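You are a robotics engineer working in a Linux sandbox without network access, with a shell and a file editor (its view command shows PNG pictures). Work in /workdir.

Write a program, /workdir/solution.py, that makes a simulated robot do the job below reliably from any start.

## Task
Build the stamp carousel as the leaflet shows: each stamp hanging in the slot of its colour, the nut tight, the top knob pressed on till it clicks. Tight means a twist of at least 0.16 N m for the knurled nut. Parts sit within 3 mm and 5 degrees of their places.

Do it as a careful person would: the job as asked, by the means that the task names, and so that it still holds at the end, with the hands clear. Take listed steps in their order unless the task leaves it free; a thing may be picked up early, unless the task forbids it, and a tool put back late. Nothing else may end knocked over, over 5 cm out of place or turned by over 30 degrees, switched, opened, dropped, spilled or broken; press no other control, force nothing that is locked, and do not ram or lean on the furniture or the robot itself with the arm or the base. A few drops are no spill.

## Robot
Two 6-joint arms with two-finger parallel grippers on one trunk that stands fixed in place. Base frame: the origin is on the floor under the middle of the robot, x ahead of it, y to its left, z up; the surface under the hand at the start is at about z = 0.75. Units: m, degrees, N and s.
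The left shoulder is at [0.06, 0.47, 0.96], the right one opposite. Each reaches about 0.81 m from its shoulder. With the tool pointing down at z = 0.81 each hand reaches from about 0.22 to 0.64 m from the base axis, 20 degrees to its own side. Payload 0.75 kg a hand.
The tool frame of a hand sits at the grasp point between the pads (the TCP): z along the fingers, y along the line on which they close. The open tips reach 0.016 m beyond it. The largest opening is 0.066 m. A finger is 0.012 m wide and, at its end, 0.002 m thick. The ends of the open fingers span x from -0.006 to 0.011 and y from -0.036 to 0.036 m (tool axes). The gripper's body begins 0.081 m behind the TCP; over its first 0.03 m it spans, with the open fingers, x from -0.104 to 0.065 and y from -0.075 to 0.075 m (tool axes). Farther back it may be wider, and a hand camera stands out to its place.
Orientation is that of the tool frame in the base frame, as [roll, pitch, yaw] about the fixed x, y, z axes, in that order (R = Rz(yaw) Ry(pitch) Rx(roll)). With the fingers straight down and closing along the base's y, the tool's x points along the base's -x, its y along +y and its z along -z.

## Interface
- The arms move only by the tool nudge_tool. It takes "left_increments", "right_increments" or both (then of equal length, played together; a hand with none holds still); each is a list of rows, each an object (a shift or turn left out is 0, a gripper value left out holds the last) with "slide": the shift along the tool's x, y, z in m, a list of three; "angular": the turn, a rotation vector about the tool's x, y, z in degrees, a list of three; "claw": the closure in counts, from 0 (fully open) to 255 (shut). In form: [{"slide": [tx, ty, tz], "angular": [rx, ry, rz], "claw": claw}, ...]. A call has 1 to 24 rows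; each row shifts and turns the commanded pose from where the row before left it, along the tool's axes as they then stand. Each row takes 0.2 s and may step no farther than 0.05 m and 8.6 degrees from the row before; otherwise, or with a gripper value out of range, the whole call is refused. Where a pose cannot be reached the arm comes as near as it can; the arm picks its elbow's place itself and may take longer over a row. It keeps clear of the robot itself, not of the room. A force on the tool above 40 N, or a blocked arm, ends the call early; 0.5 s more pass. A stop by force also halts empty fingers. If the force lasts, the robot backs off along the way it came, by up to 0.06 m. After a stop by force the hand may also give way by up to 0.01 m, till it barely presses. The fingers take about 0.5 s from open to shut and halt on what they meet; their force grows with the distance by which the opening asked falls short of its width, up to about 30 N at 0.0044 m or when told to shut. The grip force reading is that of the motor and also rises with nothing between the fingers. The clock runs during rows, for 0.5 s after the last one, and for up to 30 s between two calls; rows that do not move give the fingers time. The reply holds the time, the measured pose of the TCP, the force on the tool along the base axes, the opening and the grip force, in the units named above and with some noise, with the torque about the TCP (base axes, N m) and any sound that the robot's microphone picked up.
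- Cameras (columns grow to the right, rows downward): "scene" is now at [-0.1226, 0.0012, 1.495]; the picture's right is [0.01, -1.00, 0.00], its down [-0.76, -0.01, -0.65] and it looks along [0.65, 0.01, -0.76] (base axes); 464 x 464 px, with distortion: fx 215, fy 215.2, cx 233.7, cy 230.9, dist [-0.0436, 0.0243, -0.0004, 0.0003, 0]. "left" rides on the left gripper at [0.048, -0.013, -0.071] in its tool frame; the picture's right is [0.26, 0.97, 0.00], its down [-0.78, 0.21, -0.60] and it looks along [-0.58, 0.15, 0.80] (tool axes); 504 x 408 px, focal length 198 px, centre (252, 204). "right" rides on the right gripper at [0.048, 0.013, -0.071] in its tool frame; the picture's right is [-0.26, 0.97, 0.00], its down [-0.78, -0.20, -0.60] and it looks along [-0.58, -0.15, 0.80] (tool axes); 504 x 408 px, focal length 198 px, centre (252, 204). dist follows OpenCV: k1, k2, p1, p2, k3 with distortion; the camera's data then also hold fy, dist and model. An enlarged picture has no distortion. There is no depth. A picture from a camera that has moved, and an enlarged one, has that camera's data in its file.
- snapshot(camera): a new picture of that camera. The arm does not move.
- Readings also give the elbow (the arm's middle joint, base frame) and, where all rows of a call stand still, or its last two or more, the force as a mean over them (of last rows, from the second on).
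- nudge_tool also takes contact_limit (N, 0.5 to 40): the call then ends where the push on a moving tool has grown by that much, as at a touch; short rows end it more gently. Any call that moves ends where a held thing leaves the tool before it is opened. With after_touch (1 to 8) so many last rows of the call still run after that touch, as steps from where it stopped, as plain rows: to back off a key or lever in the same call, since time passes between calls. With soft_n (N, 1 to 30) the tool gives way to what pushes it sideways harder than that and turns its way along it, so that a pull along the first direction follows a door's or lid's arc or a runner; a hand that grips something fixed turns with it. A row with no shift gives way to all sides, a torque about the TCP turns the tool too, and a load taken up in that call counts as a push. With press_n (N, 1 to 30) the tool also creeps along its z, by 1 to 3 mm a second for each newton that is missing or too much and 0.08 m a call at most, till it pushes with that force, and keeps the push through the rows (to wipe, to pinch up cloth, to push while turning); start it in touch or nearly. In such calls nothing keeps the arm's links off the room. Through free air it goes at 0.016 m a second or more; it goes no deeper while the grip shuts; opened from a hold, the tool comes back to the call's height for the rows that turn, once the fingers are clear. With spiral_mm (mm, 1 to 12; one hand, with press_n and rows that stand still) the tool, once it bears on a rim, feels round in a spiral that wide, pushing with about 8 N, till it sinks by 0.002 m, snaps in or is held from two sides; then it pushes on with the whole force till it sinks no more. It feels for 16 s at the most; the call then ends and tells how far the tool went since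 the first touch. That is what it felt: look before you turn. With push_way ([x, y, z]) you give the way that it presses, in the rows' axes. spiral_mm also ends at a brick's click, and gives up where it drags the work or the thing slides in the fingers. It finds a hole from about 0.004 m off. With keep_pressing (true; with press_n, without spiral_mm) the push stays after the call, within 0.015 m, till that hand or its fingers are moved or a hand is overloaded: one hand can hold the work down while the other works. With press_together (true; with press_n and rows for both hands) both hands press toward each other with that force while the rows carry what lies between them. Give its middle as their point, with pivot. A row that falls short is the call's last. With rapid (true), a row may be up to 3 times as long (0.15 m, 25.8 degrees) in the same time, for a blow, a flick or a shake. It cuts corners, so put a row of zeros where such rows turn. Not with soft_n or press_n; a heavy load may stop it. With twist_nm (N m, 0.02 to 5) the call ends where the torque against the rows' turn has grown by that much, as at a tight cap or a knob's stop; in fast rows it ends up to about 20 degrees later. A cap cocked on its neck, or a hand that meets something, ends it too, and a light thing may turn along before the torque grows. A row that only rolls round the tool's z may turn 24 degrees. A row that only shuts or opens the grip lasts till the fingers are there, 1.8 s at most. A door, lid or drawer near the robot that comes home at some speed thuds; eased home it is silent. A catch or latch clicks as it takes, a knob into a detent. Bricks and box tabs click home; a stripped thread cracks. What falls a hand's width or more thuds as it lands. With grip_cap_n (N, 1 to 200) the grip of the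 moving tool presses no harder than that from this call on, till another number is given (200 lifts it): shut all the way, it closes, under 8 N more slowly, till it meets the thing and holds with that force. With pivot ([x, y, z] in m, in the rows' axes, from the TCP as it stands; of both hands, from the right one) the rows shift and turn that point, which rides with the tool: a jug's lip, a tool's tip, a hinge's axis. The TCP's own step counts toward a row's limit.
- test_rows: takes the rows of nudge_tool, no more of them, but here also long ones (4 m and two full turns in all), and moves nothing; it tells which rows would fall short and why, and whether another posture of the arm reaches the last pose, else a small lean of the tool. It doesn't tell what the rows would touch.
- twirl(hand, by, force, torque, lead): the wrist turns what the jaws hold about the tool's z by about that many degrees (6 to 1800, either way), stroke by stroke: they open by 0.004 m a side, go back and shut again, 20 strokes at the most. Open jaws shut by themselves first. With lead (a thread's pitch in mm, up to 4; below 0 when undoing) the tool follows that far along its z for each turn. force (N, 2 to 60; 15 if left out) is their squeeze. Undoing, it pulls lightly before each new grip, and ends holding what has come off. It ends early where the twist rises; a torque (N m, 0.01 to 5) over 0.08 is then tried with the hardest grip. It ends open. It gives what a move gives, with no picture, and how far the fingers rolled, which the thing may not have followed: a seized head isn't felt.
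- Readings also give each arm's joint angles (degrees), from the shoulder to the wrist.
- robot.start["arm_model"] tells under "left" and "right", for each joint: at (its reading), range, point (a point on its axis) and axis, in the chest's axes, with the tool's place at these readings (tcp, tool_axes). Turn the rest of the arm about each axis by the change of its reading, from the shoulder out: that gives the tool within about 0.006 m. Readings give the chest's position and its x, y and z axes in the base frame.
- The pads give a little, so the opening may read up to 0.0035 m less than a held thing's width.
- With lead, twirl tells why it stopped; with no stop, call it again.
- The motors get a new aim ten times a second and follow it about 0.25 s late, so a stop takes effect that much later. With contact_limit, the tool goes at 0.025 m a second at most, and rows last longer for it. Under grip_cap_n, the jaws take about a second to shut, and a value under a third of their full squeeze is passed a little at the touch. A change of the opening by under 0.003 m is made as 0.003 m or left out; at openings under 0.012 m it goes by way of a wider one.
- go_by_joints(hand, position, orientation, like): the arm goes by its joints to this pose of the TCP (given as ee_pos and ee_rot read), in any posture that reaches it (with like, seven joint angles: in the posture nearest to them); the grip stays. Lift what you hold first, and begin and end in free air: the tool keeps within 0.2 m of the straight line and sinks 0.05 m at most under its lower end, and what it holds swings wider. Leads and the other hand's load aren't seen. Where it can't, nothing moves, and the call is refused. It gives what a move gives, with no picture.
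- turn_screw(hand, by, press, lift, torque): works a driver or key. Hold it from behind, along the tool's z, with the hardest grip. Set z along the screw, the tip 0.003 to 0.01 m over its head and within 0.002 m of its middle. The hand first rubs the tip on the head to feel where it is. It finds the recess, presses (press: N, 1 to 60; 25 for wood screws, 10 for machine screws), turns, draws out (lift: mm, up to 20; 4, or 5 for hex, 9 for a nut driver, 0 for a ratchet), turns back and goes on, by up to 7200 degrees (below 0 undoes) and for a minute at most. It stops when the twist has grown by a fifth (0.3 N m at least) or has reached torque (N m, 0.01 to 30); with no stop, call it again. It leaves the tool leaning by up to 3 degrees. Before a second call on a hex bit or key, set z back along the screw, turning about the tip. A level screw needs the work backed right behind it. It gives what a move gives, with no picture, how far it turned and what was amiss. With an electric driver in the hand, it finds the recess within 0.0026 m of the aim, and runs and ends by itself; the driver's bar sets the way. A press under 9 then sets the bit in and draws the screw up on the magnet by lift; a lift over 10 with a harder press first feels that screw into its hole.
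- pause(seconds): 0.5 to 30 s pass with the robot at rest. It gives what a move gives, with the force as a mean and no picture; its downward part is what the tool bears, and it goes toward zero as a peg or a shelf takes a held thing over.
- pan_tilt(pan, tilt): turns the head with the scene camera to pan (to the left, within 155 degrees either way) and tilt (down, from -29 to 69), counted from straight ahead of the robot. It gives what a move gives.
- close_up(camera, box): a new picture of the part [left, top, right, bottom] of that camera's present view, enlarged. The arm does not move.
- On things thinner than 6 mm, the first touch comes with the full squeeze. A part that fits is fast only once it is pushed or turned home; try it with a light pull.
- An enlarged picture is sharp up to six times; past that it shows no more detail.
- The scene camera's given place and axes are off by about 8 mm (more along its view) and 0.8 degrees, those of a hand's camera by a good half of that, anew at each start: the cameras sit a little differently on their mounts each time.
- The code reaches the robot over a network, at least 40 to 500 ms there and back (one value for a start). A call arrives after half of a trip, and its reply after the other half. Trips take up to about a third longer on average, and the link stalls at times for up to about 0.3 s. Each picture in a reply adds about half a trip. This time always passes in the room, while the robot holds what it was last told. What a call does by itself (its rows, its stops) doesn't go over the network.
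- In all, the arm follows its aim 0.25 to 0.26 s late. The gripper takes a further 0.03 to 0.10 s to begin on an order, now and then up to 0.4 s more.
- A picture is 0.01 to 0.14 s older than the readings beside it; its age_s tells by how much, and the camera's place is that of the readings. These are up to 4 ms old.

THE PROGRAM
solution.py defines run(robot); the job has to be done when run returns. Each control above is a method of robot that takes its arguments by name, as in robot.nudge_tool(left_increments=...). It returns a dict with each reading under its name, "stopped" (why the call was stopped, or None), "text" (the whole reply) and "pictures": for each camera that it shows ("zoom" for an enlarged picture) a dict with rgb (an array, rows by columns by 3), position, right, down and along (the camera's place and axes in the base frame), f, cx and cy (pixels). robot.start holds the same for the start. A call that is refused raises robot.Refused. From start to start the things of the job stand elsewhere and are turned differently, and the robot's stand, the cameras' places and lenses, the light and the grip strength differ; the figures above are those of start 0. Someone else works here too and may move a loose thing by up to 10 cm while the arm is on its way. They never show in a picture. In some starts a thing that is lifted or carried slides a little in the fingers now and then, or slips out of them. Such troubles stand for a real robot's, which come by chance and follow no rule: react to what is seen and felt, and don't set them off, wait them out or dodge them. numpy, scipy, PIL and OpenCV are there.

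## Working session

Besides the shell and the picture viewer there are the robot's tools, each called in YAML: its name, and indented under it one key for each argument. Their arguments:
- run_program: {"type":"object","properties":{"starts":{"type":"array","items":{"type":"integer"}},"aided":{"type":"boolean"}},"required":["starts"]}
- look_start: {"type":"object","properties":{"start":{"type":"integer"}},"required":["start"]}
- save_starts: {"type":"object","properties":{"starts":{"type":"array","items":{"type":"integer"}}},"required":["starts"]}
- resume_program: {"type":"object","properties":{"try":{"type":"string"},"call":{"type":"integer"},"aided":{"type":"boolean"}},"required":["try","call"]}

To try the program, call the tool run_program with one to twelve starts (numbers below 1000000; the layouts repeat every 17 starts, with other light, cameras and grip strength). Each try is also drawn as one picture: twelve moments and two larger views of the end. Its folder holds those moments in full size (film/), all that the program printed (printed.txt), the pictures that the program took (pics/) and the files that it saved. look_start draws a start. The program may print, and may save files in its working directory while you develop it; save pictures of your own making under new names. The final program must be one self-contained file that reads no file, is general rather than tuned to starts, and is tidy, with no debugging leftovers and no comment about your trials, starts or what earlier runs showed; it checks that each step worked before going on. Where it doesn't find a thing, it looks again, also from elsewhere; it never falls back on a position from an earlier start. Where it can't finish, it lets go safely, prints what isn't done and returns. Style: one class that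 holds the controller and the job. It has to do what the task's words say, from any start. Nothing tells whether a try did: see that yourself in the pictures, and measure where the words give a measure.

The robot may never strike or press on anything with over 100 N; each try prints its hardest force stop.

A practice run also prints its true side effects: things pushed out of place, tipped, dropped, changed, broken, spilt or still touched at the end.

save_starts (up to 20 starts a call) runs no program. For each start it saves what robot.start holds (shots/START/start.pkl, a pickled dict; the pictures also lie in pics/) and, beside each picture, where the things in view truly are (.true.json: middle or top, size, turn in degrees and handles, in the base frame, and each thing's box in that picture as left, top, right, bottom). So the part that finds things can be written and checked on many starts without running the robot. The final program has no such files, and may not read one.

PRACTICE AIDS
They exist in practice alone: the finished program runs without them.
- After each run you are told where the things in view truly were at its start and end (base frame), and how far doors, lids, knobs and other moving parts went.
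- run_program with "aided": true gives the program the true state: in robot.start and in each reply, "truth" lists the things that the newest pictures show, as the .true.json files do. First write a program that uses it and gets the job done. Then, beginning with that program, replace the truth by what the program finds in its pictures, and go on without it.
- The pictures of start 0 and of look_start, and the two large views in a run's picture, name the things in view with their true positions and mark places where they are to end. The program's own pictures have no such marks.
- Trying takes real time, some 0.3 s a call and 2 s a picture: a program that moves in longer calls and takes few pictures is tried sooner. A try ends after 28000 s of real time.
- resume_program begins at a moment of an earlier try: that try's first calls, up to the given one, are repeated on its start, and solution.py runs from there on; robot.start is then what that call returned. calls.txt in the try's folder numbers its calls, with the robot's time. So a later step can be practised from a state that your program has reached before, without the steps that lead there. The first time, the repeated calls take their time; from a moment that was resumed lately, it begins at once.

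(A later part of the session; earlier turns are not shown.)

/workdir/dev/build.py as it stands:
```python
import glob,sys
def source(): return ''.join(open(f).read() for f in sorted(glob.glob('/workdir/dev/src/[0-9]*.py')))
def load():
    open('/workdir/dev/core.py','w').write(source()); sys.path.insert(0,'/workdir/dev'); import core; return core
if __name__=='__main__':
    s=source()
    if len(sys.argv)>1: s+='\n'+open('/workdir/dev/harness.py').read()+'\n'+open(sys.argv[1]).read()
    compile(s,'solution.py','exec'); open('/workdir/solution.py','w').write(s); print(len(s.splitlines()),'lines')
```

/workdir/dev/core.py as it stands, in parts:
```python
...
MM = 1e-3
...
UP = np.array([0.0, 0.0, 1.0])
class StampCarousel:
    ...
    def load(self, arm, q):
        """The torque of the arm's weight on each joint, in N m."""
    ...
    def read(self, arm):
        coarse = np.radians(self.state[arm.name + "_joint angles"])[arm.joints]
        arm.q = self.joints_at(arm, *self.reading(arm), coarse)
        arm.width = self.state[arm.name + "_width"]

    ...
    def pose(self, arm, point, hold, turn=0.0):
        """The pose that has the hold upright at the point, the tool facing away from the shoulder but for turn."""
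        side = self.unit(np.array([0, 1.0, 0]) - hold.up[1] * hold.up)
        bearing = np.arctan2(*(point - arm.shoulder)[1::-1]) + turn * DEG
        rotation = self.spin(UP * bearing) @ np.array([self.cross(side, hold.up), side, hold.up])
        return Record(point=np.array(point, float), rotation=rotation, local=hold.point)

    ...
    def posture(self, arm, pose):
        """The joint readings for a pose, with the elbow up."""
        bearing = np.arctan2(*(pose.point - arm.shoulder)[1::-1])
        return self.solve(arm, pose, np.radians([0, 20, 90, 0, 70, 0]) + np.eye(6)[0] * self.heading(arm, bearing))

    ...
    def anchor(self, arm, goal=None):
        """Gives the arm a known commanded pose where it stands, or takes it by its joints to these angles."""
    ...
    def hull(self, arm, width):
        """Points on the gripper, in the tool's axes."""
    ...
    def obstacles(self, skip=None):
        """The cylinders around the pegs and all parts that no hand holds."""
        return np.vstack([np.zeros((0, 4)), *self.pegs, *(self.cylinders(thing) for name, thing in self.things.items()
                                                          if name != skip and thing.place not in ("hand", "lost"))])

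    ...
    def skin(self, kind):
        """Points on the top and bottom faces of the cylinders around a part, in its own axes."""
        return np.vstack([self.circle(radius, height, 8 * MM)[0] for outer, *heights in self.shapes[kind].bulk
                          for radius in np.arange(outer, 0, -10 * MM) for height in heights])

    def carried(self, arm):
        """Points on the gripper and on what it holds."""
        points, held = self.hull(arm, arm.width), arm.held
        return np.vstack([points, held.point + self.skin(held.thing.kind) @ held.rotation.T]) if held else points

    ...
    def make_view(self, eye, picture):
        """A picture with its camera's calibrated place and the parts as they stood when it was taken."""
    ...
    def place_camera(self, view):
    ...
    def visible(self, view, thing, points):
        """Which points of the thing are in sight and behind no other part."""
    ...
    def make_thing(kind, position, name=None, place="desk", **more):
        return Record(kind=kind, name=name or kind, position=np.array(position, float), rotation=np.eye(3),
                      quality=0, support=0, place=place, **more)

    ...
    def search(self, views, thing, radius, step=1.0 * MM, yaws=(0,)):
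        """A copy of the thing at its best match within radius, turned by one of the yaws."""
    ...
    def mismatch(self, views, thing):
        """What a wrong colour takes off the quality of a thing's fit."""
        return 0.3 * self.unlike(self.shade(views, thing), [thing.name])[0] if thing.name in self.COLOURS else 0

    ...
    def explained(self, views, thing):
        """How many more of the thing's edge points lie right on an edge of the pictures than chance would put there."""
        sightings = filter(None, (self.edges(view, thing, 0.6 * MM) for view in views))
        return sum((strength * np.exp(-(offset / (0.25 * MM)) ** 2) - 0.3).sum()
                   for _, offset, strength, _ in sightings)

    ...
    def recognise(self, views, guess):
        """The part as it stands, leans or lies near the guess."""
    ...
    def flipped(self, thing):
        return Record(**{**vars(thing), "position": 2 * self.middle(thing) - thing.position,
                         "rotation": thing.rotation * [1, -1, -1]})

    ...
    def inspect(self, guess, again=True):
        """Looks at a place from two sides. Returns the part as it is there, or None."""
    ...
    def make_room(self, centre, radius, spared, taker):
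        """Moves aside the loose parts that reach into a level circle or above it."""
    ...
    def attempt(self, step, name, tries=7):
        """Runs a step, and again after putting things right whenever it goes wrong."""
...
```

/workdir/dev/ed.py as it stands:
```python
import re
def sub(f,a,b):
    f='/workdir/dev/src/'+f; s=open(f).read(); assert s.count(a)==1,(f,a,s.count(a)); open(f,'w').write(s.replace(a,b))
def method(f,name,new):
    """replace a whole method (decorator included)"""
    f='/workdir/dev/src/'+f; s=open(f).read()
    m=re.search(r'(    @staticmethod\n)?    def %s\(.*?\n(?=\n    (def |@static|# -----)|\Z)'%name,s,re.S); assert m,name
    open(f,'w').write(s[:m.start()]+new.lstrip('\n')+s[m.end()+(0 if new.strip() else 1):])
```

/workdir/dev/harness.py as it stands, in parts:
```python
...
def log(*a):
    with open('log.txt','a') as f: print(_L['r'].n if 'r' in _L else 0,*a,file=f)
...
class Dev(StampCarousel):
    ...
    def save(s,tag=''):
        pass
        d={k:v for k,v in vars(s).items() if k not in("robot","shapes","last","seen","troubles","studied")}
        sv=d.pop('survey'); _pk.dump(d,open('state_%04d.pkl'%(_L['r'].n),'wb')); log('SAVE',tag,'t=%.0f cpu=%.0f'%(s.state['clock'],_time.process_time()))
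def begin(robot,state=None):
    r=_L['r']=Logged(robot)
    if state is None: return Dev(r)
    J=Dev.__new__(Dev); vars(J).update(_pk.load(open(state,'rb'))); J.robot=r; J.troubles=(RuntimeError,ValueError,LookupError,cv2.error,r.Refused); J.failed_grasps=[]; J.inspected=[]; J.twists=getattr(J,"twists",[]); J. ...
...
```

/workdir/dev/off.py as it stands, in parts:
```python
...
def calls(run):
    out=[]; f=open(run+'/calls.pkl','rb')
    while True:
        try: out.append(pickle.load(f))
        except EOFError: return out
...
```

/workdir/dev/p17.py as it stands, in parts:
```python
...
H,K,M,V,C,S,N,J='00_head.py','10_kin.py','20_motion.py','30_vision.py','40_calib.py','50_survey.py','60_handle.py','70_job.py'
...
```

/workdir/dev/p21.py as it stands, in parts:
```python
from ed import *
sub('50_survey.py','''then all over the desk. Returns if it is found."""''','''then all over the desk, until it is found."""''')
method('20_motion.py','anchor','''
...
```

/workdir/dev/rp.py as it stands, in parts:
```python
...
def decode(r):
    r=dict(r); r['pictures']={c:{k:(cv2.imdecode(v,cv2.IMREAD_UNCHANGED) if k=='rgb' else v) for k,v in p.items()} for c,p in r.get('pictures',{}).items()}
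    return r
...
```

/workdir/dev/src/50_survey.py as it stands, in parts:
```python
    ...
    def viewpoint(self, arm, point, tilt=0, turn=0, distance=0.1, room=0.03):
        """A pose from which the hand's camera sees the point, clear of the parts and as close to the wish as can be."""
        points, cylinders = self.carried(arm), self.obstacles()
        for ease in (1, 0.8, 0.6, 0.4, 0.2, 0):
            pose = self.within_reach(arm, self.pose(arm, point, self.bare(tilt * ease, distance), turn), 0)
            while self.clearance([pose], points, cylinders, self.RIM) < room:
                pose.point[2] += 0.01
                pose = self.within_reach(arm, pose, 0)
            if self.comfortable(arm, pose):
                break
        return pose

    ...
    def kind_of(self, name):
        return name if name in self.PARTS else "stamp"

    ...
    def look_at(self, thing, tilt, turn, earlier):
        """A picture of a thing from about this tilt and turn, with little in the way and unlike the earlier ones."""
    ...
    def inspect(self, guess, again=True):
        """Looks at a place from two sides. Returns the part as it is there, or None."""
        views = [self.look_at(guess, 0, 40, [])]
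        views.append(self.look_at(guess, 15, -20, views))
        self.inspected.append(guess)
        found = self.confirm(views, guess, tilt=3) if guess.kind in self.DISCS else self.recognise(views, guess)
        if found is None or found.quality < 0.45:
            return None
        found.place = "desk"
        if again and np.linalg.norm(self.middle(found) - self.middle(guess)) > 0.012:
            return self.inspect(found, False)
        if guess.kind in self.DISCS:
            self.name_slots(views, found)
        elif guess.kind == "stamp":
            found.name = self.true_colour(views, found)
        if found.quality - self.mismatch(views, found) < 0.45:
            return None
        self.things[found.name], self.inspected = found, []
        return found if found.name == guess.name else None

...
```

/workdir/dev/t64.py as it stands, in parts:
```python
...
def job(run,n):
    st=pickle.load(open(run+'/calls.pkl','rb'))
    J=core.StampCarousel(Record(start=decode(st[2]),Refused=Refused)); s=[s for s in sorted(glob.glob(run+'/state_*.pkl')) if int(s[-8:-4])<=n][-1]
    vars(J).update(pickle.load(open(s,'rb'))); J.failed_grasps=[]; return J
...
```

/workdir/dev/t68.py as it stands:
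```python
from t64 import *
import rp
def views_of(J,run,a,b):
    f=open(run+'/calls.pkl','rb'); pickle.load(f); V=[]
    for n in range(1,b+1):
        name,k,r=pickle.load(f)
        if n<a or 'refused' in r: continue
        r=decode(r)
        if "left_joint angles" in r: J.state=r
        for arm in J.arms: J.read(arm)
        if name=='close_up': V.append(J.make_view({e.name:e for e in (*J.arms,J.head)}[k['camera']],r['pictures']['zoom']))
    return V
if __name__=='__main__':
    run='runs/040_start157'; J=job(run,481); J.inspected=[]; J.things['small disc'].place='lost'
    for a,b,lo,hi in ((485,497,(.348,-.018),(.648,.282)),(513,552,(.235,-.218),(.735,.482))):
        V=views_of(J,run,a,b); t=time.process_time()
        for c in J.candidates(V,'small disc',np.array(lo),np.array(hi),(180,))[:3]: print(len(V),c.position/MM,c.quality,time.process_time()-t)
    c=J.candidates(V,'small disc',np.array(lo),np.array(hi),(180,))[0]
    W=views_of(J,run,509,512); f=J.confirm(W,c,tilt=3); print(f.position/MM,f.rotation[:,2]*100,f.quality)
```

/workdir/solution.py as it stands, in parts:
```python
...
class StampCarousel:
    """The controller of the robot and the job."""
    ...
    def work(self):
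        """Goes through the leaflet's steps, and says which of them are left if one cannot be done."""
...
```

```bash
cd /workdir; ls runs/040_start168/state_01*; cat > dev/e12.py <<'E'
def wake(robot,state):
    J=begin(robot,state); J.state={**J.state,**robot.start}
    for a in J.arms: J.read(a); J.anchor(a)
    return J
def run(robot):
    if robot.start['clock']>600:
        J=wake(robot,'/workdir/runs/040_start157/state_0461.pkl')
        try:
            J.things['small disc']=J.flipped(J.make_thing('small disc',[.547,.337,.755],place='lost'))
            J.attempt(J.ready,'small disc',2); J.save('ready'); J.attempt(J.thread,'small disc',2)
        except Exception: log('CRASH',_tb.format_exc()); print('CRASH',_tb.format_exc()[-300:])
    else:
        J=wake(robot,sorted(_glob.glob('/workdir/runs/040_start168/state_*.pkl'))[0])
        try:
            J.inspect(J.make_thing('knob',[.5634,.0306,.75])); J.save('seen')
            J.attempt(lambda n: J.make_room(J.things['foot'].position,.087,n,J.right),'large disc',3)
        except Exception: log('CRASH',_tb.format_exc()); print('CRASH',_tb.format_exc()[-300:])
E
python3 dev/build.py dev/e12.py
```

```text
runs/040_start168/state_0104.pkl
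runs/040_start168/state_0157.pkl
runs/040_start168/state_0189.pkl
2325 lines
```

resume_program:
  try: "040_start168"
  call: 104

```text
start 168: the program ran to its end; ended at 440 s after 106 calls; force stops 0; side effects: none; picture: runs/041_start168/film.png
truly, at the start (base frame, m): carousel foot middle [0.514, 0.117, 0.839], turned -89.0 degrees; short sleeve middle [0.338, -0.154, 0.768], turned 33.0 degrees; large slotted disc middle [0.458, 0.459, 0.764], turned -86.0 degrees; knob stamp middle [0.455, -0.213, 0.781], turned -90.0 degrees; knob stamp middle [0.397, -0.045, 0.781], turned -53.0 degrees; knob stamp middle [0.538, -0.194, 0.781], turned -145.0 degrees; knob stamp middle [0.455, -0.101, 0.781], turned 21.0 degrees; knob stamp middle [0.398, -0.251, 0.781], turned 112.0 degrees; knob stamp middle [0.505, -0.037, 0.781], turned -91.0 degrees; long sleeve middle [0.531, -0.352, 0.775], turned 69.0 degrees; small slotted disc middle [0.438, 0.296, 0.764], turned 101.0 degrees; knob stamp middle [0.407, -0.202, 0.781], turned -82.0 degrees; knob stamp middle [0.513, -0.101, 0.781], turned -53.0 degrees; knob stamp middle [0.455, -0.045, 0.781], turned -16.0 degrees; knob stamp middle [0.539, -0.279, 0.781], turned -132.0 degrees; knob stamp middle [0.455, -0.157, 0.781], turned 58.0 degrees
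truly, at the end (base frame, m): carousel foot middle [0.514, 0.117, 0.839], turned -89.0 degrees; short sleeve middle [0.338, -0.154, 0.768], turned 33.0 degrees; large slotted disc middle [0.458, 0.459, 0.764], turned -86.0 degrees; knob stamp middle [0.455, -0.213, 0.781], turned -90.0 degrees; knob stamp middle [0.397, -0.045, 0.781], turned -53.0 degrees; knob stamp middle [0.538, -0.194, 0.781], turned -145.0 degrees; knob stamp middle [0.455, -0.101, 0.781], turned 21.0 degrees; knob stamp middle [0.398, -0.251, 0.781], turned 112.0 degrees; knob stamp middle [0.505, -0.037, 0.781], turned -91.0 degrees; long sleeve middle [0.531, -0.352, 0.775], turned 69.0 degrees; small slotted disc middle [0.438, 0.296, 0.764], turned 101.0 degrees; knob stamp middle [0.407, -0.202, 0.781], turned -82.0 degrees; knob stamp middle [0.513, -0.101, 0.781], turned -53.0 degrees; knob stamp middle [0.455, -0.045, 0.781], turned -16.0 degrees; knob stamp middle [0.539, -0.279, 0.781], turned -132.0 degrees; knob stamp middle [0.455, -0.157, 0.781], turned 58.0 degrees
```

```bash
cd /workdir; cut -c1-170 $(ls -d runs/* | tail -1)/log.txt | head -70
```

```text
112 inspect knob [563.4  30.6 763. ] q0.60 m0.47 [562.   30.6 764.6] 775.3 axis [-11.4  54.9 -82.8]
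112 SAVE seen t=215 cpu=5
112 SAVE before <lambda> large disc t=215 cpu=5
112 >shift_aside knob right 8
112 >stand_up knob
112 >free_spot knob -0.282
115 <free_spot [ 412.7 -388.   750. ]
119 confirm knob q0.68 [-0.8 -0.4 -0.4] [-6.4 31.3] yaw -0.0
119 grasp right knob room 1.9 z [ 47.6  43.2 -76.6] axis [-11.3  54.6 -83. ]
121   settle [1.7 1.4 0.3] -> [-0.2 -0.6 -0.2] 1
122   move [553.7  27.6 776.5] [-0.7 -1.5 -1.4] F [5.6 6.3 2.7]
123   settle [-0.7 -1.5 -1.4] -> [0.6 0.2 1.3] 1
125   move [560.   25.9 794.9] [ 0.2 -0.8  0.8] F [15.1 15.6 -8.1]
126 hold right knob q0.55 w27.0 [-2.5 -5.9 -5.8] d [-1.   0.3 -1.7] [-0.6 -0.9  0.8]
126 >put_down right [ 412.7 -388.   750. ] 45.0
129 hold right knob q0.63 w27.0 [-2.4 -5.8 -5.9] d [ 0.1  0.  -0.1] [-0.4 -0.3  0.3]
130   move [ 412.7 -388.   776.6] [ 0.3 -0.5 -0.8] F [-5.  -1.   8.6]
133   move [ 411.7 -388.1  815.5] [-0.4 -0.4 -0.9] F [  7.3   3.6 -12.1]
133 >find knob
139 inspect knob [ 414.7 -380.1  766.2] q0.78 m0.69 [ 416.5 -380.   763.1] 773.9 axis [ 17.5  52.2 -83.4]
139 >stand_up knob
139 >free_spot knob -0.282
141 <free_spot [ 388.7 -436.   750. ]
145 confirm knob q0.83 [-0.1 -0.2  0.3] [10.1 30. ] yaw -0.0
145 grasp right knob room 8.2 z [-15.9 -47.4 -86.6] axis [ 17.7  52.3 -83.4]
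147   settle [ 0.5 -1.4 -0. ] -> [ 0.2 -1.  -0.2] 1
148   move [ 414.1 -386.9  777.2] [ 1.2 -0.2 -0.4] F [0.7 0.6 5.1]
150   settle [ 1.2 -0.2 -0.4] -> [-0.3 -0.4 -0.4] 2
152   move [ 414.4 -387.   794.3] [ 0.2 -1.   0.2] F [ 5.8  3.4 -8.1]
153 hold right knob q0.79 w24.4 [15.9  0.7  3.3] d [-0.1  0.9 -1.3] [ 0.2 -0.3  0.5]
153 >put_down right [ 388.7 -436.   750. ] 26.55976103816741
156 hold right knob q0.78 w24.4 [16.   0.8  3. ] d [ 0.2  0.  -0.3] [ 0.3 -0.4  0.7]
157   move [ 388.7 -436.   761.3] [-0.2 -0.7 -2.1] F [-5.1  0.8 16. ]
160   move [ 388.4 -435.4  802.4] [-0.5  0.1 -0.2] F [ -1.6   0.1 -10. ]
160 >find knob
166 inspect knob [ 401.9 -433.9  763.7] q0.62 m0.53 [ 402.5 -434.7  762.7] 762.6 axis [99.8  6.4  0. ]
166 >stand_up knob
166 >free_spot knob -0.282
168 <free_spot [ 436.7 -376.   750. ]
171 confirm knob q0.71 [ 0.2 -0.2  0.6] [57.2  3.7] yaw 0.0
171 grasp right knob room 14.7 z [-57.2  -3.7 -81.9] axis [99.8  6.5  1. ]
172   settle [-0.1 -0.5 -0.8] -> [-0.1 -0.5 -0.8] 0
173   move [ 389.7 -435.7  763.5] [-1.1 -0.7 -1.1] F [-7.4  0.   5.5]
175   settle [-1.1 -0.7 -1.1] -> [ 0.5 -0.   0.9] 2
177   move [ 389.7 -435.8  783.3] [-1.3 -0.2 -1.3] F [14.5  0.7 -7.9]
178 hold right knob q0.66 w24.4 [15.4  0.1 17.7] d [-0.6  0.1  0. ] [ 0.1 -0.1 -0.1]
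178 >put_down right [ 436.7 -376.   750. ] 52.28
181 hold right knob q0.67 w24.4 [15.4  0.2 17.7] d [-0.   0.1  0.1] [-0.1 -0.1  0.1]
182   move [ 436.7 -376.   748.9] [-2.7 -0.7 -2.6] F [-5.6 -3.9 11.4]
185   move [ 439.6 -375.6  790.5] [-0.5 -0.3 -0.2] F [  7.1   0.1 -12.7]
185 >find knob
191 inspect knob [ 439.9 -375.1  764.4] q0.77 m0.68 [ 440.9 -375.2  762.8] 749.7 axis [  0.   0. 100.]
191 >free_spot knob -0.235
193 <free_spot [ 364.7 -389.   750. ]
193 PICK right knob 0 [ 440.9 -375.2  749.8]
196 confirm knob q0.76 [-0.2  0.1  0.2] [0. 0.] yaw 0.0
196 grasp right knob room 7.7 z [   0.    0. -100.] axis [  0.   0. 100.]
197   settle [ 0.6  0.3 -1.5] -> [ 0.6  0.3 -1.5] 0
198   move [ 440.7 -375.   749.9] [1.1 0.5 0.1] F [ 0.8 -0.6  5.2]
201   settle [1.1 0.5 0.1] -> [-0.1 -0.5  0.3] 3
203   move [ 440.6 -374.6  769.9] [-0.8 -0.1 -1.4] F [ 1.7  0.9 -9. ]
204 hold right knob q0.74 w24.4 [ 2.8  0.2 24.7] d [-0.2  0.2 -0.4] [ 0.2 -0.1  0. ]
204 >put_down right [ 364.7 -389.   750. ]
206 hold right knob q0.74 w24.4 [ 2.7  0.2 24.7] d [-0. -0. -0.] [ 0.1 -0.1 -0. ]
207   move [ 364.7 -389.   748.5] [ 0.9  0.5 -1.7] F [-3.   0.3 15.2]
210   move [ 364.6 -390.   789.4] [ 0.8 -0.9 -0.2] F [ 0.9 -0.3 -8.4]
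```

```bash
cd /workdir; cat > dev/t69.py <<'E'
from t68 import *
import re
run='runs/040_start168'; J=job(run,1196); J.inspected=[]
L=[l for l in open(run+'/log.txt') if ' inspect knob' in l and 1196<int(l.split()[0])<2150]
f=open(run+'/calls.pkl','rb'); pickle.load(f); V=[]; want={int(l.split()[0]):l for l in L}
for n in range(1,2150):
    name,k,r=pickle.load(f)
    if n<1190 or 'refused' in r: continue
    if "left_joint angles" in r:
        J.state=r
        for arm in J.arms: J.read(arm)
    if name=='close_up': V=V[-1:]+[J.make_view({e.name:e for e in (*J.arms,J.head)}[k['camera']],decode(r)['pictures']['zoom'])]
    if n in want:
        p=np.array(re.search(r'\[(.*?)\]',want[n]).group(1).split(),float)*MM
        g=J.recognise(V,J.make_thing('knob',p-UP*.013)); print(n,p/MM,'q%.2f m%.2f'%(g.quality,g.quality-J.mismatch(V,g)),'ex %.0f'%J.explained(V,g),g.support,flush=True)
E
OMP_NUM_THREADS=1 nohup python3 dev/t69.py > /tmp/t69.txt 2>&1 &
grep -hE "inspect (knob|nut|washer|short|long).* q" runs/0{38,39,40}_*/log.txt | sed -E 's/.*inspect ([a-z ]+) \[.*\] q([0-9.]+) m([0-9.]+).*/\1 \2 \3/' | awk '{print $NF, $0}' | sort -n | head -20
```

```text
0.47 knob 0.60 0.47
0.55 knob 0.62 0.55
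0.56 knob 0.57 0.56
0.56 knob 0.59 0.56
0.59 knob 0.68 0.59
0.61 knob 0.61 0.61
0.62 knob 0.68 0.62
0.65 knob 0.74 0.65
0.65 long sleeve 0.69 0.65
0.66 knob 0.69 0.66
0.66 knob 0.69 0.66
0.66 knob 0.70 0.66
0.66 knob 0.73 0.66
0.66 knob 0.77 0.66
0.67 knob 0.69 0.67
0.67 knob 0.74 0.67
0.67 knob 0.75 0.67
0.67 knob 0.75 0.67
0.67 knob 0.75 0.67
0.67 knob 0.78 0.67
```

resume_program:
  try: "040_start157"
  call: 481

```text
start 157: the program ran to its end; ended at 1040 s after 83 calls; force stops 0; side effects: none; picture: runs/042_start157/film.png
truly, at the start (base frame, m): carousel foot middle [0.495, 0.117, 0.839], turned 176.0 degrees; short sleeve middle [0.534, -0.265, 0.773], turned 95.0 degrees; large slotted disc middle [0.5, 0.479, 0.764], turned -95.0 degrees; knob stamp middle [0.493, -0.302, 0.781], turned -169.0 degrees; knob stamp middle [0.397, -0.045, 0.781], turned -53.0 degrees; knob stamp middle [0.513, -0.157, 0.781], turned -16.0 degrees; knob stamp middle [0.455, -0.101, 0.781], turned 21.0 degrees; knob stamp middle [0.405, -0.259, 0.781], turned 154.0 degrees; knob stamp middle [0.509, 0.008, 0.776], turned -33.0 degrees; long sleeve middle [0.455, -0.27, 0.78], turned -90.0 degrees; small slotted disc middle [0.485, 0.313, 0.764], turned -95.0 degrees; knob stamp middle [0.397, -0.157, 0.781], turned -90.0 degrees; knob stamp middle [0.511, -0.07, 0.781], turned 176.0 degrees; knob stamp middle [0.455, -0.045, 0.781], turned -16.0 degrees; knob stamp middle [0.513, -0.213, 0.781], turned 21.0 degrees; knob stamp middle [0.455, -0.157, 0.781], turned 58.0 degrees
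truly, at the end (base frame, m): carousel foot middle [0.495, 0.117, 0.839], turned 176.0 degrees; large slotted disc middle [0.495, 0.116, 0.814], turned -68.0 degrees; knob stamp middle [0.519, 0.058, 0.803], turned 67.0 degrees; knob stamp middle [0.556, 0.108, 0.802], turned -151.0 degrees; knob stamp middle [0.472, 0.171, 0.802], turned 63.0 degrees; knob stamp middle [0.436, 0.125, 0.802], turned -162.0 degrees; knob stamp middle [0.456, 0.066, 0.803], turned 117.0 degrees; small slotted disc middle [0.495, 0.118, 0.884], turned -130.0 degrees; knob stamp middle [0.397, -0.157, 0.781], turned -90.0 degrees; knob stamp middle [0.511, -0.07, 0.781], turned 176.0 degrees; knob stamp middle [0.455, -0.045, 0.781], turned -16.0 degrees; knob stamp middle [0.513, -0.213, 0.781], turned 21.0 degrees; knob stamp middle [0.455, -0.157, 0.781], turned 58.0 degrees; knob stamp middle [0.397, -0.101, 0.781], turned 95.0 degrees; thrust collar middle [0.572, -0.069, 0.754], turned 157.0 degrees; knurled nut middle [0.504, -0.352, 0.759], turned 164.0 degrees
```

```bash
cd /workdir; cut -c1-190 $(ls -d runs/* | tail -1)/log.txt | head -70; cat /tmp/t69.txt
```

```text
463 SAVE before ready small disc t=889 cpu=1
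463 >find small disc
469 confirm small disc q0.92 [ 0.5 -0.9  0.3] [0.2 0. ] yaw 16.6
469 inspect small disc [547.  337.  764.8] q0.92 m0.92 [547.6 336.1 765.1] 774.9 axis [   0.4    0.1 -100. ]
469 >turn_over small disc
471 >swoop left [492.1 359.  768.7] 1 [1047.9  949.4  850.9]
475   move [472.7 364.  798.8] [ 0.1 -0.  -0.6] F [3.8 0.6 6.7]
476 confirm small disc q0.85 [-1.6  0.1 -0.7] [0.2 0. ] yaw 0.0
477   settle [ 0.4 -0.   0. ] -> [ 0.4 -0.   0. ] 0
478   move [490.5 359.1 768.1] [ 0.5  0.6 -0. ] F [-9.4  1.7  7.1]
480   move [490.5 359.1 840.3] [-0.5 -0.2  1.3] F [  0.5   0.1 -11.9]
480 >swoop left [490.5 359.1 768.1] 1 [ 949.4 1047.9]
482 >swoop left [490.5 359.1 768.1] -1 [1047.9  949.4  850.9]
486   move [490.5 359.1 810.3] [-0.2  0.2 -0.7] F [-2.7  0.6  7.1]
488   move [471.1 364.1 770.1] [ 0.3 -0.1  0.2] F [4.4 0.1 6.7]
489   move [437.2 372.8 770.1] [ 0.3 -0.7  0.4] F [  8.1  -2.7 -11.7]
489 >swoop left [437.2 372.8 768.1] -1 [ 850.9  949.4 1047.9]
493 >find small disc
499 confirm small disc NONE
499 inspect small disc [547.5 336.1 765.1] NONE
499 >scan [397.5 186.1] [697.5 486.1]
518 confirm small disc q0.89 [ 0.2 -0.4  1.2] [-3.5  0.4] yaw -0.5
518 inspect small disc [553.9 354.5 766.8] q0.89 m0.89 [553.5 354.2 768. ] 758.2 axis [-6.2  0.8 99.8]
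518 SAVE ready t=994 cpu=6
518 SAVE before thread small disc t=994 cpu=6
523 tip left 6 [495.1 116.4 929.5] [-0.3  0.   1.5]
523 PICK left small disc 6 [554.1 354.2 758.2]
526 confirm small disc q0.89 [ 0.3 -0.1  0.3] [-3.5  0.4] yaw -0.0
526 grasp left small disc room 23.5 z [ 10.2  -2.4 -99.5] axis [-6.2  0.8 99.8]
527   settle [-0.9  0.5  0. ] -> [-0.9  0.5  0. ] 0
528   move [554.4 354.  758.5] [-0.6  0.5 -0.1] F [ 3.  -0.8  5.3]
528   settle [-0.6  0.5 -0.1] -> [-0.6  0.5 -0.1] 0
530   move [554.4 353.9 778.5] [ 0.2 -0.4  1.7] F [ 0.1  0.8 -8.3]
531 hold left small disc q0.83 w28.8 [ 4.4 -0.2 27.3] d [-0.2 -0.2  0.6] [-0.   0.2 -0. ]
531 >enter left [495.1 116.4 929.5] 0.007
532 >foot_stays
533 <foot_stays True
534 hold left small disc q0.70 w28.8 [ 4.3 -0.3 27.4] d [-0.1 -0.   0.1] [-0.1  0.   0. ]
535   settle [-0.3  0.4 -0.5] -> [-0.3  0.4 -0.5] 0
537 hold left small disc q0.71 w28.8 [ 4.4 -0.3 27.4] d [0.1 0.  0.1] [-0.   0.2 -0. ]
538   move [495.1 116.4 874.8] [ 0.  -0.2  0.3] F [ 1.  -0.3  1.9]
541   move [492.  119.  939.8] [-0.6 -0.7 -0. ] F [-21.3  17.6  -7.2]
544 on_post small disc 1.8 q0.68 [-0.2  0. ]
1203 [ 463.8 -145.3  768. ] q0.05 m-0.16 ex 11 195
1228 [560.8  26.  763. ] q0.61 m0.43 ex 17 42
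1233 [464.7   1.8 763. ] q0.28 m0.10 ex 22 306
1241 [622.4  -6.  766.8] q-0.00 m-0.17 ex 22 291
1246 [582.8 -76.3 765.5] q0.15 m0.04 ex 24 282
1251 [496.6   3.5 765.5] q0.33 m0.20 ex 54 290
1295 [685.1 113.2 768. ] q0.22 m0.04 ex 27 139
1300 [259.6 196.2 768. ] q0.12 m0.02 ex 20 235
1307 [ 663.9 -330.3  763. ] q0.15 m-0.02 ex 42 290
1312 [ 257.9 -150.6  766. ] q0.17 m0.05 ex 28 270
1319 [692.3 113.7 766.4] q0.39 m0.22 ex 32 157
1326 [ 259.5 -112.   766.1] q0.23 m0.10 ex 35 243
1398 [685.2 115.7 768. ] q0.32 m0.14 ex 19 155
1404 [ 657.6 -327.2  768. ] q0.20 m0.02 ex 45 304
1409 [ 257.7 -107.1  766.1] q0.19 m0.06 ex 28 237
1414 [256.6 -68.6 766.2] q0.28 m0.15 ex 37 273
1421 [689.5 109.  766.4] q0.18 m0.12 ex 24 143
1431 [ 463.8 -145.3  768. ] q0.05 m-0.19 ex 9 267
1456 [561.1  26.  763. ] q0.95 m0.77 ex 12 25
1462 [ 629.3 -274.1  765.7] q0.15 m-0.04 ex 41 285
1467 [ 574.6 -260.   766.4] q0.31 m0.18 ex 47 299
1472 [ 574.6 -284.   766. ] q0.31 m0.13 ex 38 299
1515 [685.8 113.4 768. ] q0.36 m0.24 ex 43 156
1520 [259.4 195.9 768. ] q0.20 m0.09 ex 21 251
1527 [ 663.9 -330.3  763. ] q0.21 m0.02 ex 42 289
1533 [692.4 113.6 766.1] q0.40 m0.23 ex 39 158
1540 [ 257.8 -150.4  766. ] q0.14 m0.07 ex 25 225
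1547 [569.2  55.9 765.7] q0.00 m-0.18 ex 0 0
1618 [684.7 115.6 768. ] q0.21 m0.10 ex 22 154
1624 [ 657.7 -327.2  768. ] q0.15 m-0.01 ex 40 298
1629 [ 257.9 -107.   766. ] q0.21 m0.09 ex 53 289
1636 [689.6 109.1 766.3] q0.32 m0.17 ex 28 148
1643 [256.7 -68.8 766.1] q0.16 m0.01 ex 26 265
1654 [ 463.8 -145.3  768. ] q0.08 m-0.14 ex 3 275
1679 [561.2  25.7 763. ] q0.58 m0.40 ex 14 37
1684 [464.7   1.7 763. ] q0.27 m0.08 ex 15 310
1692 [622.4  -6.1 766.6] q0.30 m0.14 ex 33 254
1697 [583.  -76.4 765.3] q0.17 m0.07 ex 18 290
1702 [ 574.9 -284.2  766. ] q0.31 m0.12 ex 47 298
1745 [685.2 112.9 768. ] q0.25 m0.11 ex 17 144
1750 [259.5 196.1 768. ] q0.11 m-0.02 ex 45 266
1758 [ 261.5 -104.5  768. ] q0.15 m0.03 ex 37 281
1765 [692.5 113.7 766.1] q0.20 m0.15 ex 30 155
1772 [ 257.6 -150.4  766.1] q0.12 m-0.03 ex 24 286
1777 [ 257.8 -106.   765.9] q0.18 m0.05 ex 29 291
1849 [685.4 115.8 768. ] q0.15 m-0.04 ex 20 152
1854 [572.   57.4 768. ] q0.00 m-0.18 ex 0 0
1860 [ 657.5 -327.2  768. ] q0.25 m0.02 ex 46 306
1865 [ 257.9 -107.2  766.1] q0.18 m0.09 ex 31 289
1870 [256.9 -68.8 766.1] q0.19 m0.08 ex 32 271
1877 [689.7 109.3 766.4] q0.27 m0.09 ex 27 153
1887 [ 463.8 -145.3  768. ] q0.09 m-0.14 ex 11 198
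1912 [561.2  26.  763. ] q0.89 m0.71 ex 13 27
1919 [583.3 -76.3 765.1] q0.10 m0.01 ex 25 273
1924 [496.6   3.5 765.4] q0.35 m0.21 ex 54 288
1929 [ 575.1 -285.9  765.5] q0.31 m0.13 ex 47 297
1972 [684.9 113.2 768. ] q0.28 m0.12 ex 24 157
1977 [259.2 196.  768. ] q0.38 m0.31 ex 41 305
1984 [ 658. -328.  768.] q0.14 m-0.02 ex 37 299
1990 [692.7 113.7 766. ] q0.15 m-0.03 ex 23 149
1997 [ 257.9 -150.4  766. ] q0.23 m0.14 ex 26 288
2002 [ 259.1 -111.9  766. ] q0.24 m0.13 ex 29 290
2074 [684.9 115.8 768. ] q0.13 m-0.12 ex 24 153
2080 [ 657.5 -327.1  768. ] q0.18 m-0.00 ex 39 304
2086 [566.8 721.7 763. ] q0.21 m0.08 ex 27 268
2093 [ 257.4 -107.   766.1] q0.18 m0.05 ex 35 271
2100 [689.8 109.1 766.1] q0.30 m0.11 ex 21 152
2107 [256.7 -68.8 766.1] q0.27 m0.15 ex 47 290
2118 [ 463.8 -145.3  768. ] q0.01 m-0.21 ex 2 261
2143 [561.   26.1 763. ] q0.89 m0.71 ex 11 27
```

```bash
cd /workdir/dev; cat > p23.py <<'E'
from ed import *
sub('50_survey.py','''        if found is None or found.quality < 0.45:
            return None
        found.place''','''        if found is None or found.quality < 0.45 or found.support < 60:
            return None
        found.place''')
sub('50_survey.py','''        if found.quality - self.mismatch(views, found) < 0.45:''','''        if found.quality - self.mismatch(views, found) < 0.4:''')
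sub('50_survey.py','''        points, cylinders = self.carried(arm), self.obstacles()
        for ease''','''        points, cylinders = self.hull(arm, self.OPENING), self.obstacles()
        for ease''')
E
python3 p23.py; cd ..; python3 dev/lint.py; for d in runs/040_*; do echo -n "$d "; grep -E "twist" $d/log.txt | awk '{ if (prev && $1>prev+1) printf " | "; printf "%d ", $3*100; prev=$1 } END {print ""}' | tail -c 130; done; for d in runs/040_*; do echo $d $(grep -E "on_post (nut|knob)" $d/log.txt | awk '{print $3,$4}') $(grep -c snap $d/log.txt); done
cat > dev/t70.py <<'E'
from t68 import *
import re
for run in ('runs/040_start150','runs/040_start162','runs/040_start165'):
  J=job(run,200); J.inspected=[]
  f=open(run+'/calls.pkl','rb'); pickle.load(f); V=[]; want={int(l.split()[0]):l for l in open(run+'/log.txt') if ' inspect ' in l and ' q' in l}
  want={n:l for n,l in want.items() if n<450}
  for n in range(1,max(want)+1):
    name,k,r=pickle.load(f)
    if 'refused' in r or not any(0<=m-n<6 for m in want): continue
    if "left_joint angles" in r:
        J.state=r
        for arm in J.arms: J.read(arm)
    if name=='close_up': V=V[-1:]+[J.make_view({e.name:e for e in (*J.arms,J.head)}[k['camera']],decode(r)['pictures']['zoom'])]
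    if n in want:
        nm=re.search(r'inspect (.*?) \[',want[n]).group(1); p=np.array(re.findall(r'\[(.*?)\]',want[n])[1].split(),float)*MM
        for v in V: v.things=[]
        t=J.make_thing(J.kind_of(nm),p,nm); t.position=p-UP*J.shapes[t.kind].height/2
        g=J.recognise(V,t); print(n,nm,'q%.2f'%g.quality,g.support,flush=True)
# planning of the two looks
J=job('runs/040_start168',1196); J.inspected=[]
class Stop(Exception): pass
J.open_to=lambda *a:None
def tr(arm,pose): print('   ',arm.name,(pose.point-pose.rotation@pose.local)/MM,pose.rotation[:,2]*100); J.pp=(arm,pose)
J.travel=tr
def cl(arm,t,s):
    v=Record(**{**vars(arm.lens),'q':J.posture(*J.pp),'width':.066,'things':J.things.values()}); J.place_camera(v); print('    seen %.2f'%J.visible(v,t,t.position+J.skin(t.kind)@t.rotation.T).mean()); return v
J.close_look=cl
for p in ([.562,.03,.75],[.4,-.3,.755],[.62,.12,.75],[.3,.1,.75],[.68,-.3,.75]):
    t=J.make_thing('knob',p); t0=time.process_time(); print(p); v=J.look_at(t,0,40,[]); J.look_at(t,15,-20,[v]); print('   %.1fs'%(time.process_time()-t0))
E
python3 dev/t70.py
```

```text
unused __init__
undefined set()
never via self ['CAP', 'HUB', '__init__', 'work']
no docstring ['__init__']
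runs/040_start138  12 9 0 2  | -5 10 6 8 12 6  | 0 5 0 10 1 4  | -3 4 10 -2 2 7  | -7 11 5 8 1 3  | 3 4 10 4 9 4  | -3 6 12 22 33 33 21 2  | 11 31 
runs/040_start142  12 8 6 5  | 7 4 4 6 4 1  | 2 12 3 6 2 17  | 0 6 11 1 3 5 -2  | 1 13 2 8 7 4  | 1 7 -1 6 8 0  | 1 8 5 -6 3 9  | -4 3 11 31 33 35 
runs/040_start144 | 4 3 5 9 9 8 12 9 10 8  | 7 8 5 11 9 5 6 6 9 12  | 3 7 8 7 5 8 6 11 10 8  | 10 5 9 9 5 9 9 8 10 7  | 8 6 9 19 30 16 17 24 44 38 
runs/040_start150  7 6 6 9 8 4  | 7 4 7 4 6 6 8 10 8 4  | 9 10 7 5 8 8 4 8 5 3  | 9 6 7 7 7 8 6 9 4 8  | 6 6 3 3 6 6 8 6 6 6  | 4 10 6 18 28 34 35 
runs/040_start151 8 8 9 12 8 5 10  | 7 7 6 4 8 6 9 5 6 8  | 6 9 11 13 4 6 9 4 2 8  | 9 7 4 5 4 13 9 6 8 8  | 8 7 5 9 8 6 8 9 8 10  | 11 7 28 28 38 
runs/040_start157 
runs/040_start162  1 -2 6 5 3  | -2 -3 2 0 5 6  | -4 5 3 7 6 2  | -6 9 0 4 4 4  | 7 6 -1 5 4 5  | -7 0 -6 -2 7 4  | -2 1 3 7 7 4  | -6 13 24 30 31 
runs/040_start165 | 0 -3 0 5 7 6  | 3 -2 2 3 3 10  | 1 -4 9 6 3 5  | 3 3 5 -1 1 2  | 2 3 1 5 -1 8  | 0 5 2 3 6 -1  | -2 1 5 2 5 3  | 3 17 25 33 43 
runs/040_start168  -3 7 8 12 6 8  | -1 8 4 -1 8 -2  | 4 8 1 8 7 8  | -2 9 4 6 11 4  | -4 -5 6 4 7 10  | 5 6 6 4 7 6  | 2 6 3 11 1 7  | 19 28 28 45 
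runs/040_start182   | 4 11 2 3 0 4  | -3 8 1 1 9 4  | 4 11 3 11 0 3  | 8 2 9 8 10 8  | 2 0 4 0 2 2  | -1 5 5 2 1 5  | -1 4 4 5 10 1  | 17 28 32 26 
runs/040_start138 nut 7.2 knob 1.4 1
runs/040_start142 nut 6.7 knob 0.9 1
runs/040_start144 nut 7.1 knob 1.2 1
runs/040_start150 nut 8.7 knob 1.7 1
runs/040_start151 nut 8.5 knob 1.6 1
runs/040_start157 0
runs/040_start162 nut 9.9 knob 1.2 1
runs/040_start165 nut 10.1 knob 2.7 1
runs/040_start168 nut 7.2 0
runs/040_start182 nut 8.7 knob 3.0 1
86 long sleeve q0.90 201
91 short sleeve q0.95 189
96 washer q0.95 199
116 knob q0.84 179
85 long sleeve q0.74 206
90 short sleeve q0.84 192
95 washer q0.98 202
100 nut q0.88 229
105 knob q0.79 284
84 long sleeve q0.94 203
89 short sleeve q0.87 190
94 washer q0.90 204
99 nut q0.81 229
104 knob q0.75 181
271 red q0.90 255
413 orange q0.52 414
445 orange q0.89 264
[0.562, 0.03, 0.75]
    left [512.   37.1 950.9] [ 50.   -1.1 -86.6]
    seen 1.00
    right [497.  -27.1 849.9] [ 23.5  10.9 -96.6]
    seen 1.00
   0.9s
[0.4, -0.3, 0.755]
    right [ 400. -300.  858.] [   0.    0. -100.]
    seen 1.00
    right [ 376.9 -302.7  854.9] [ 25.7   3.  -96.6]
    seen 1.00
   0.0s
[0.62, 0.12, 0.75]
    left [592.3 155.5 950.9] [ 30.8 -39.4 -86.6]
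    seen 0.97
    left [600.3 180.5 946.6] [ 21.8 -67.3 -70.7]
    seen 0.91
   1.3s
[0.3, 0.1, 0.75]
    left [300. 100. 853.] [   0.    0. -100.]
    seen 1.00
    left [294.8 122.7 849.9] [  5.8 -25.2 -96.6]
    seen 1.00
   0.0s
[0.68, -0.3, 0.75]
    right [ 612.1 -318.6  853. ] [   0.    0. -100.]
    seen 1.00
    right [ 656.8 -298.1  849.9] [ 25.8  -2.1 -96.6]
    seen 1.00
   0.0s
```

```bash
cd /workdir; cp -r dev/src dev/src_bak6; cat > dev/final.sh <<'E'
cd /workdir; python3 dev/build.py; printf '\n\ndef run(robot):\n    StampCarousel(robot).work()\n' >> solution.py; python3 -c "import solution; print(solution.run)"; tail -n 22 solution.py
E
bash dev/final.sh; cp solution.py dev/final_v1.py; python3 -m pyflakes solution.py 2>/dev/null; awk 'length>120' solution.py | wc -l; EVERY=5000 OMP_NUM_THREADS=1 timeout 300 python3 dev/t60.py runs/040_start142 400 solution.py | tail -5; free -m
```

```text
2186 lines
<function run at 0x7f4494198b80>
    def work(self):
        """Goes through the leaflet's steps, and says which of them are left if one cannot be done."""
        steps = [("find", self.prepare, "parts", 3), ("thread", self.thread, "short sleeve", 7),
                 ("thread", self.thread, "large disc", 7), ("fill", self.fill, "large disc", 1),
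                 ("thread", self.thread, "long sleeve", 7), ("thread", self.thread, "small disc", 7),
                 ("fill", self.fill, "small disc", 1), ("thread", self.thread, "washer", 7),
                 ("tighten", self.tighten, "nut", 7), ("press on", self.press_on, "knob", 7)]
        try:
            for _, *step in steps[self.done:]:
                self.attempt(*step)
                self.done += 1
            print("The carousel is built.")
        except self.troubles:
            print("Not done:", "; ".join(f"{verb} the {name}" for verb, _, name, _ in steps[self.done:]))
        try:
            self.attempt(lambda _: self.recover(), "hands", 3)
        except self.troubles:
            print("The hands could not be put away.")


def run(robot):
    StampCarousel(robot).work()
0
base 91
args differ 83 nudge_tool
args differ 84 nudge_tool
diverged 84 close_up nudge_tool
calls 84 differing 2 peak 260
               total        used        free      shared  buff/cache   available
Mem:            3984         408        3255          13         592        3575
Swap:              0           0           0
```

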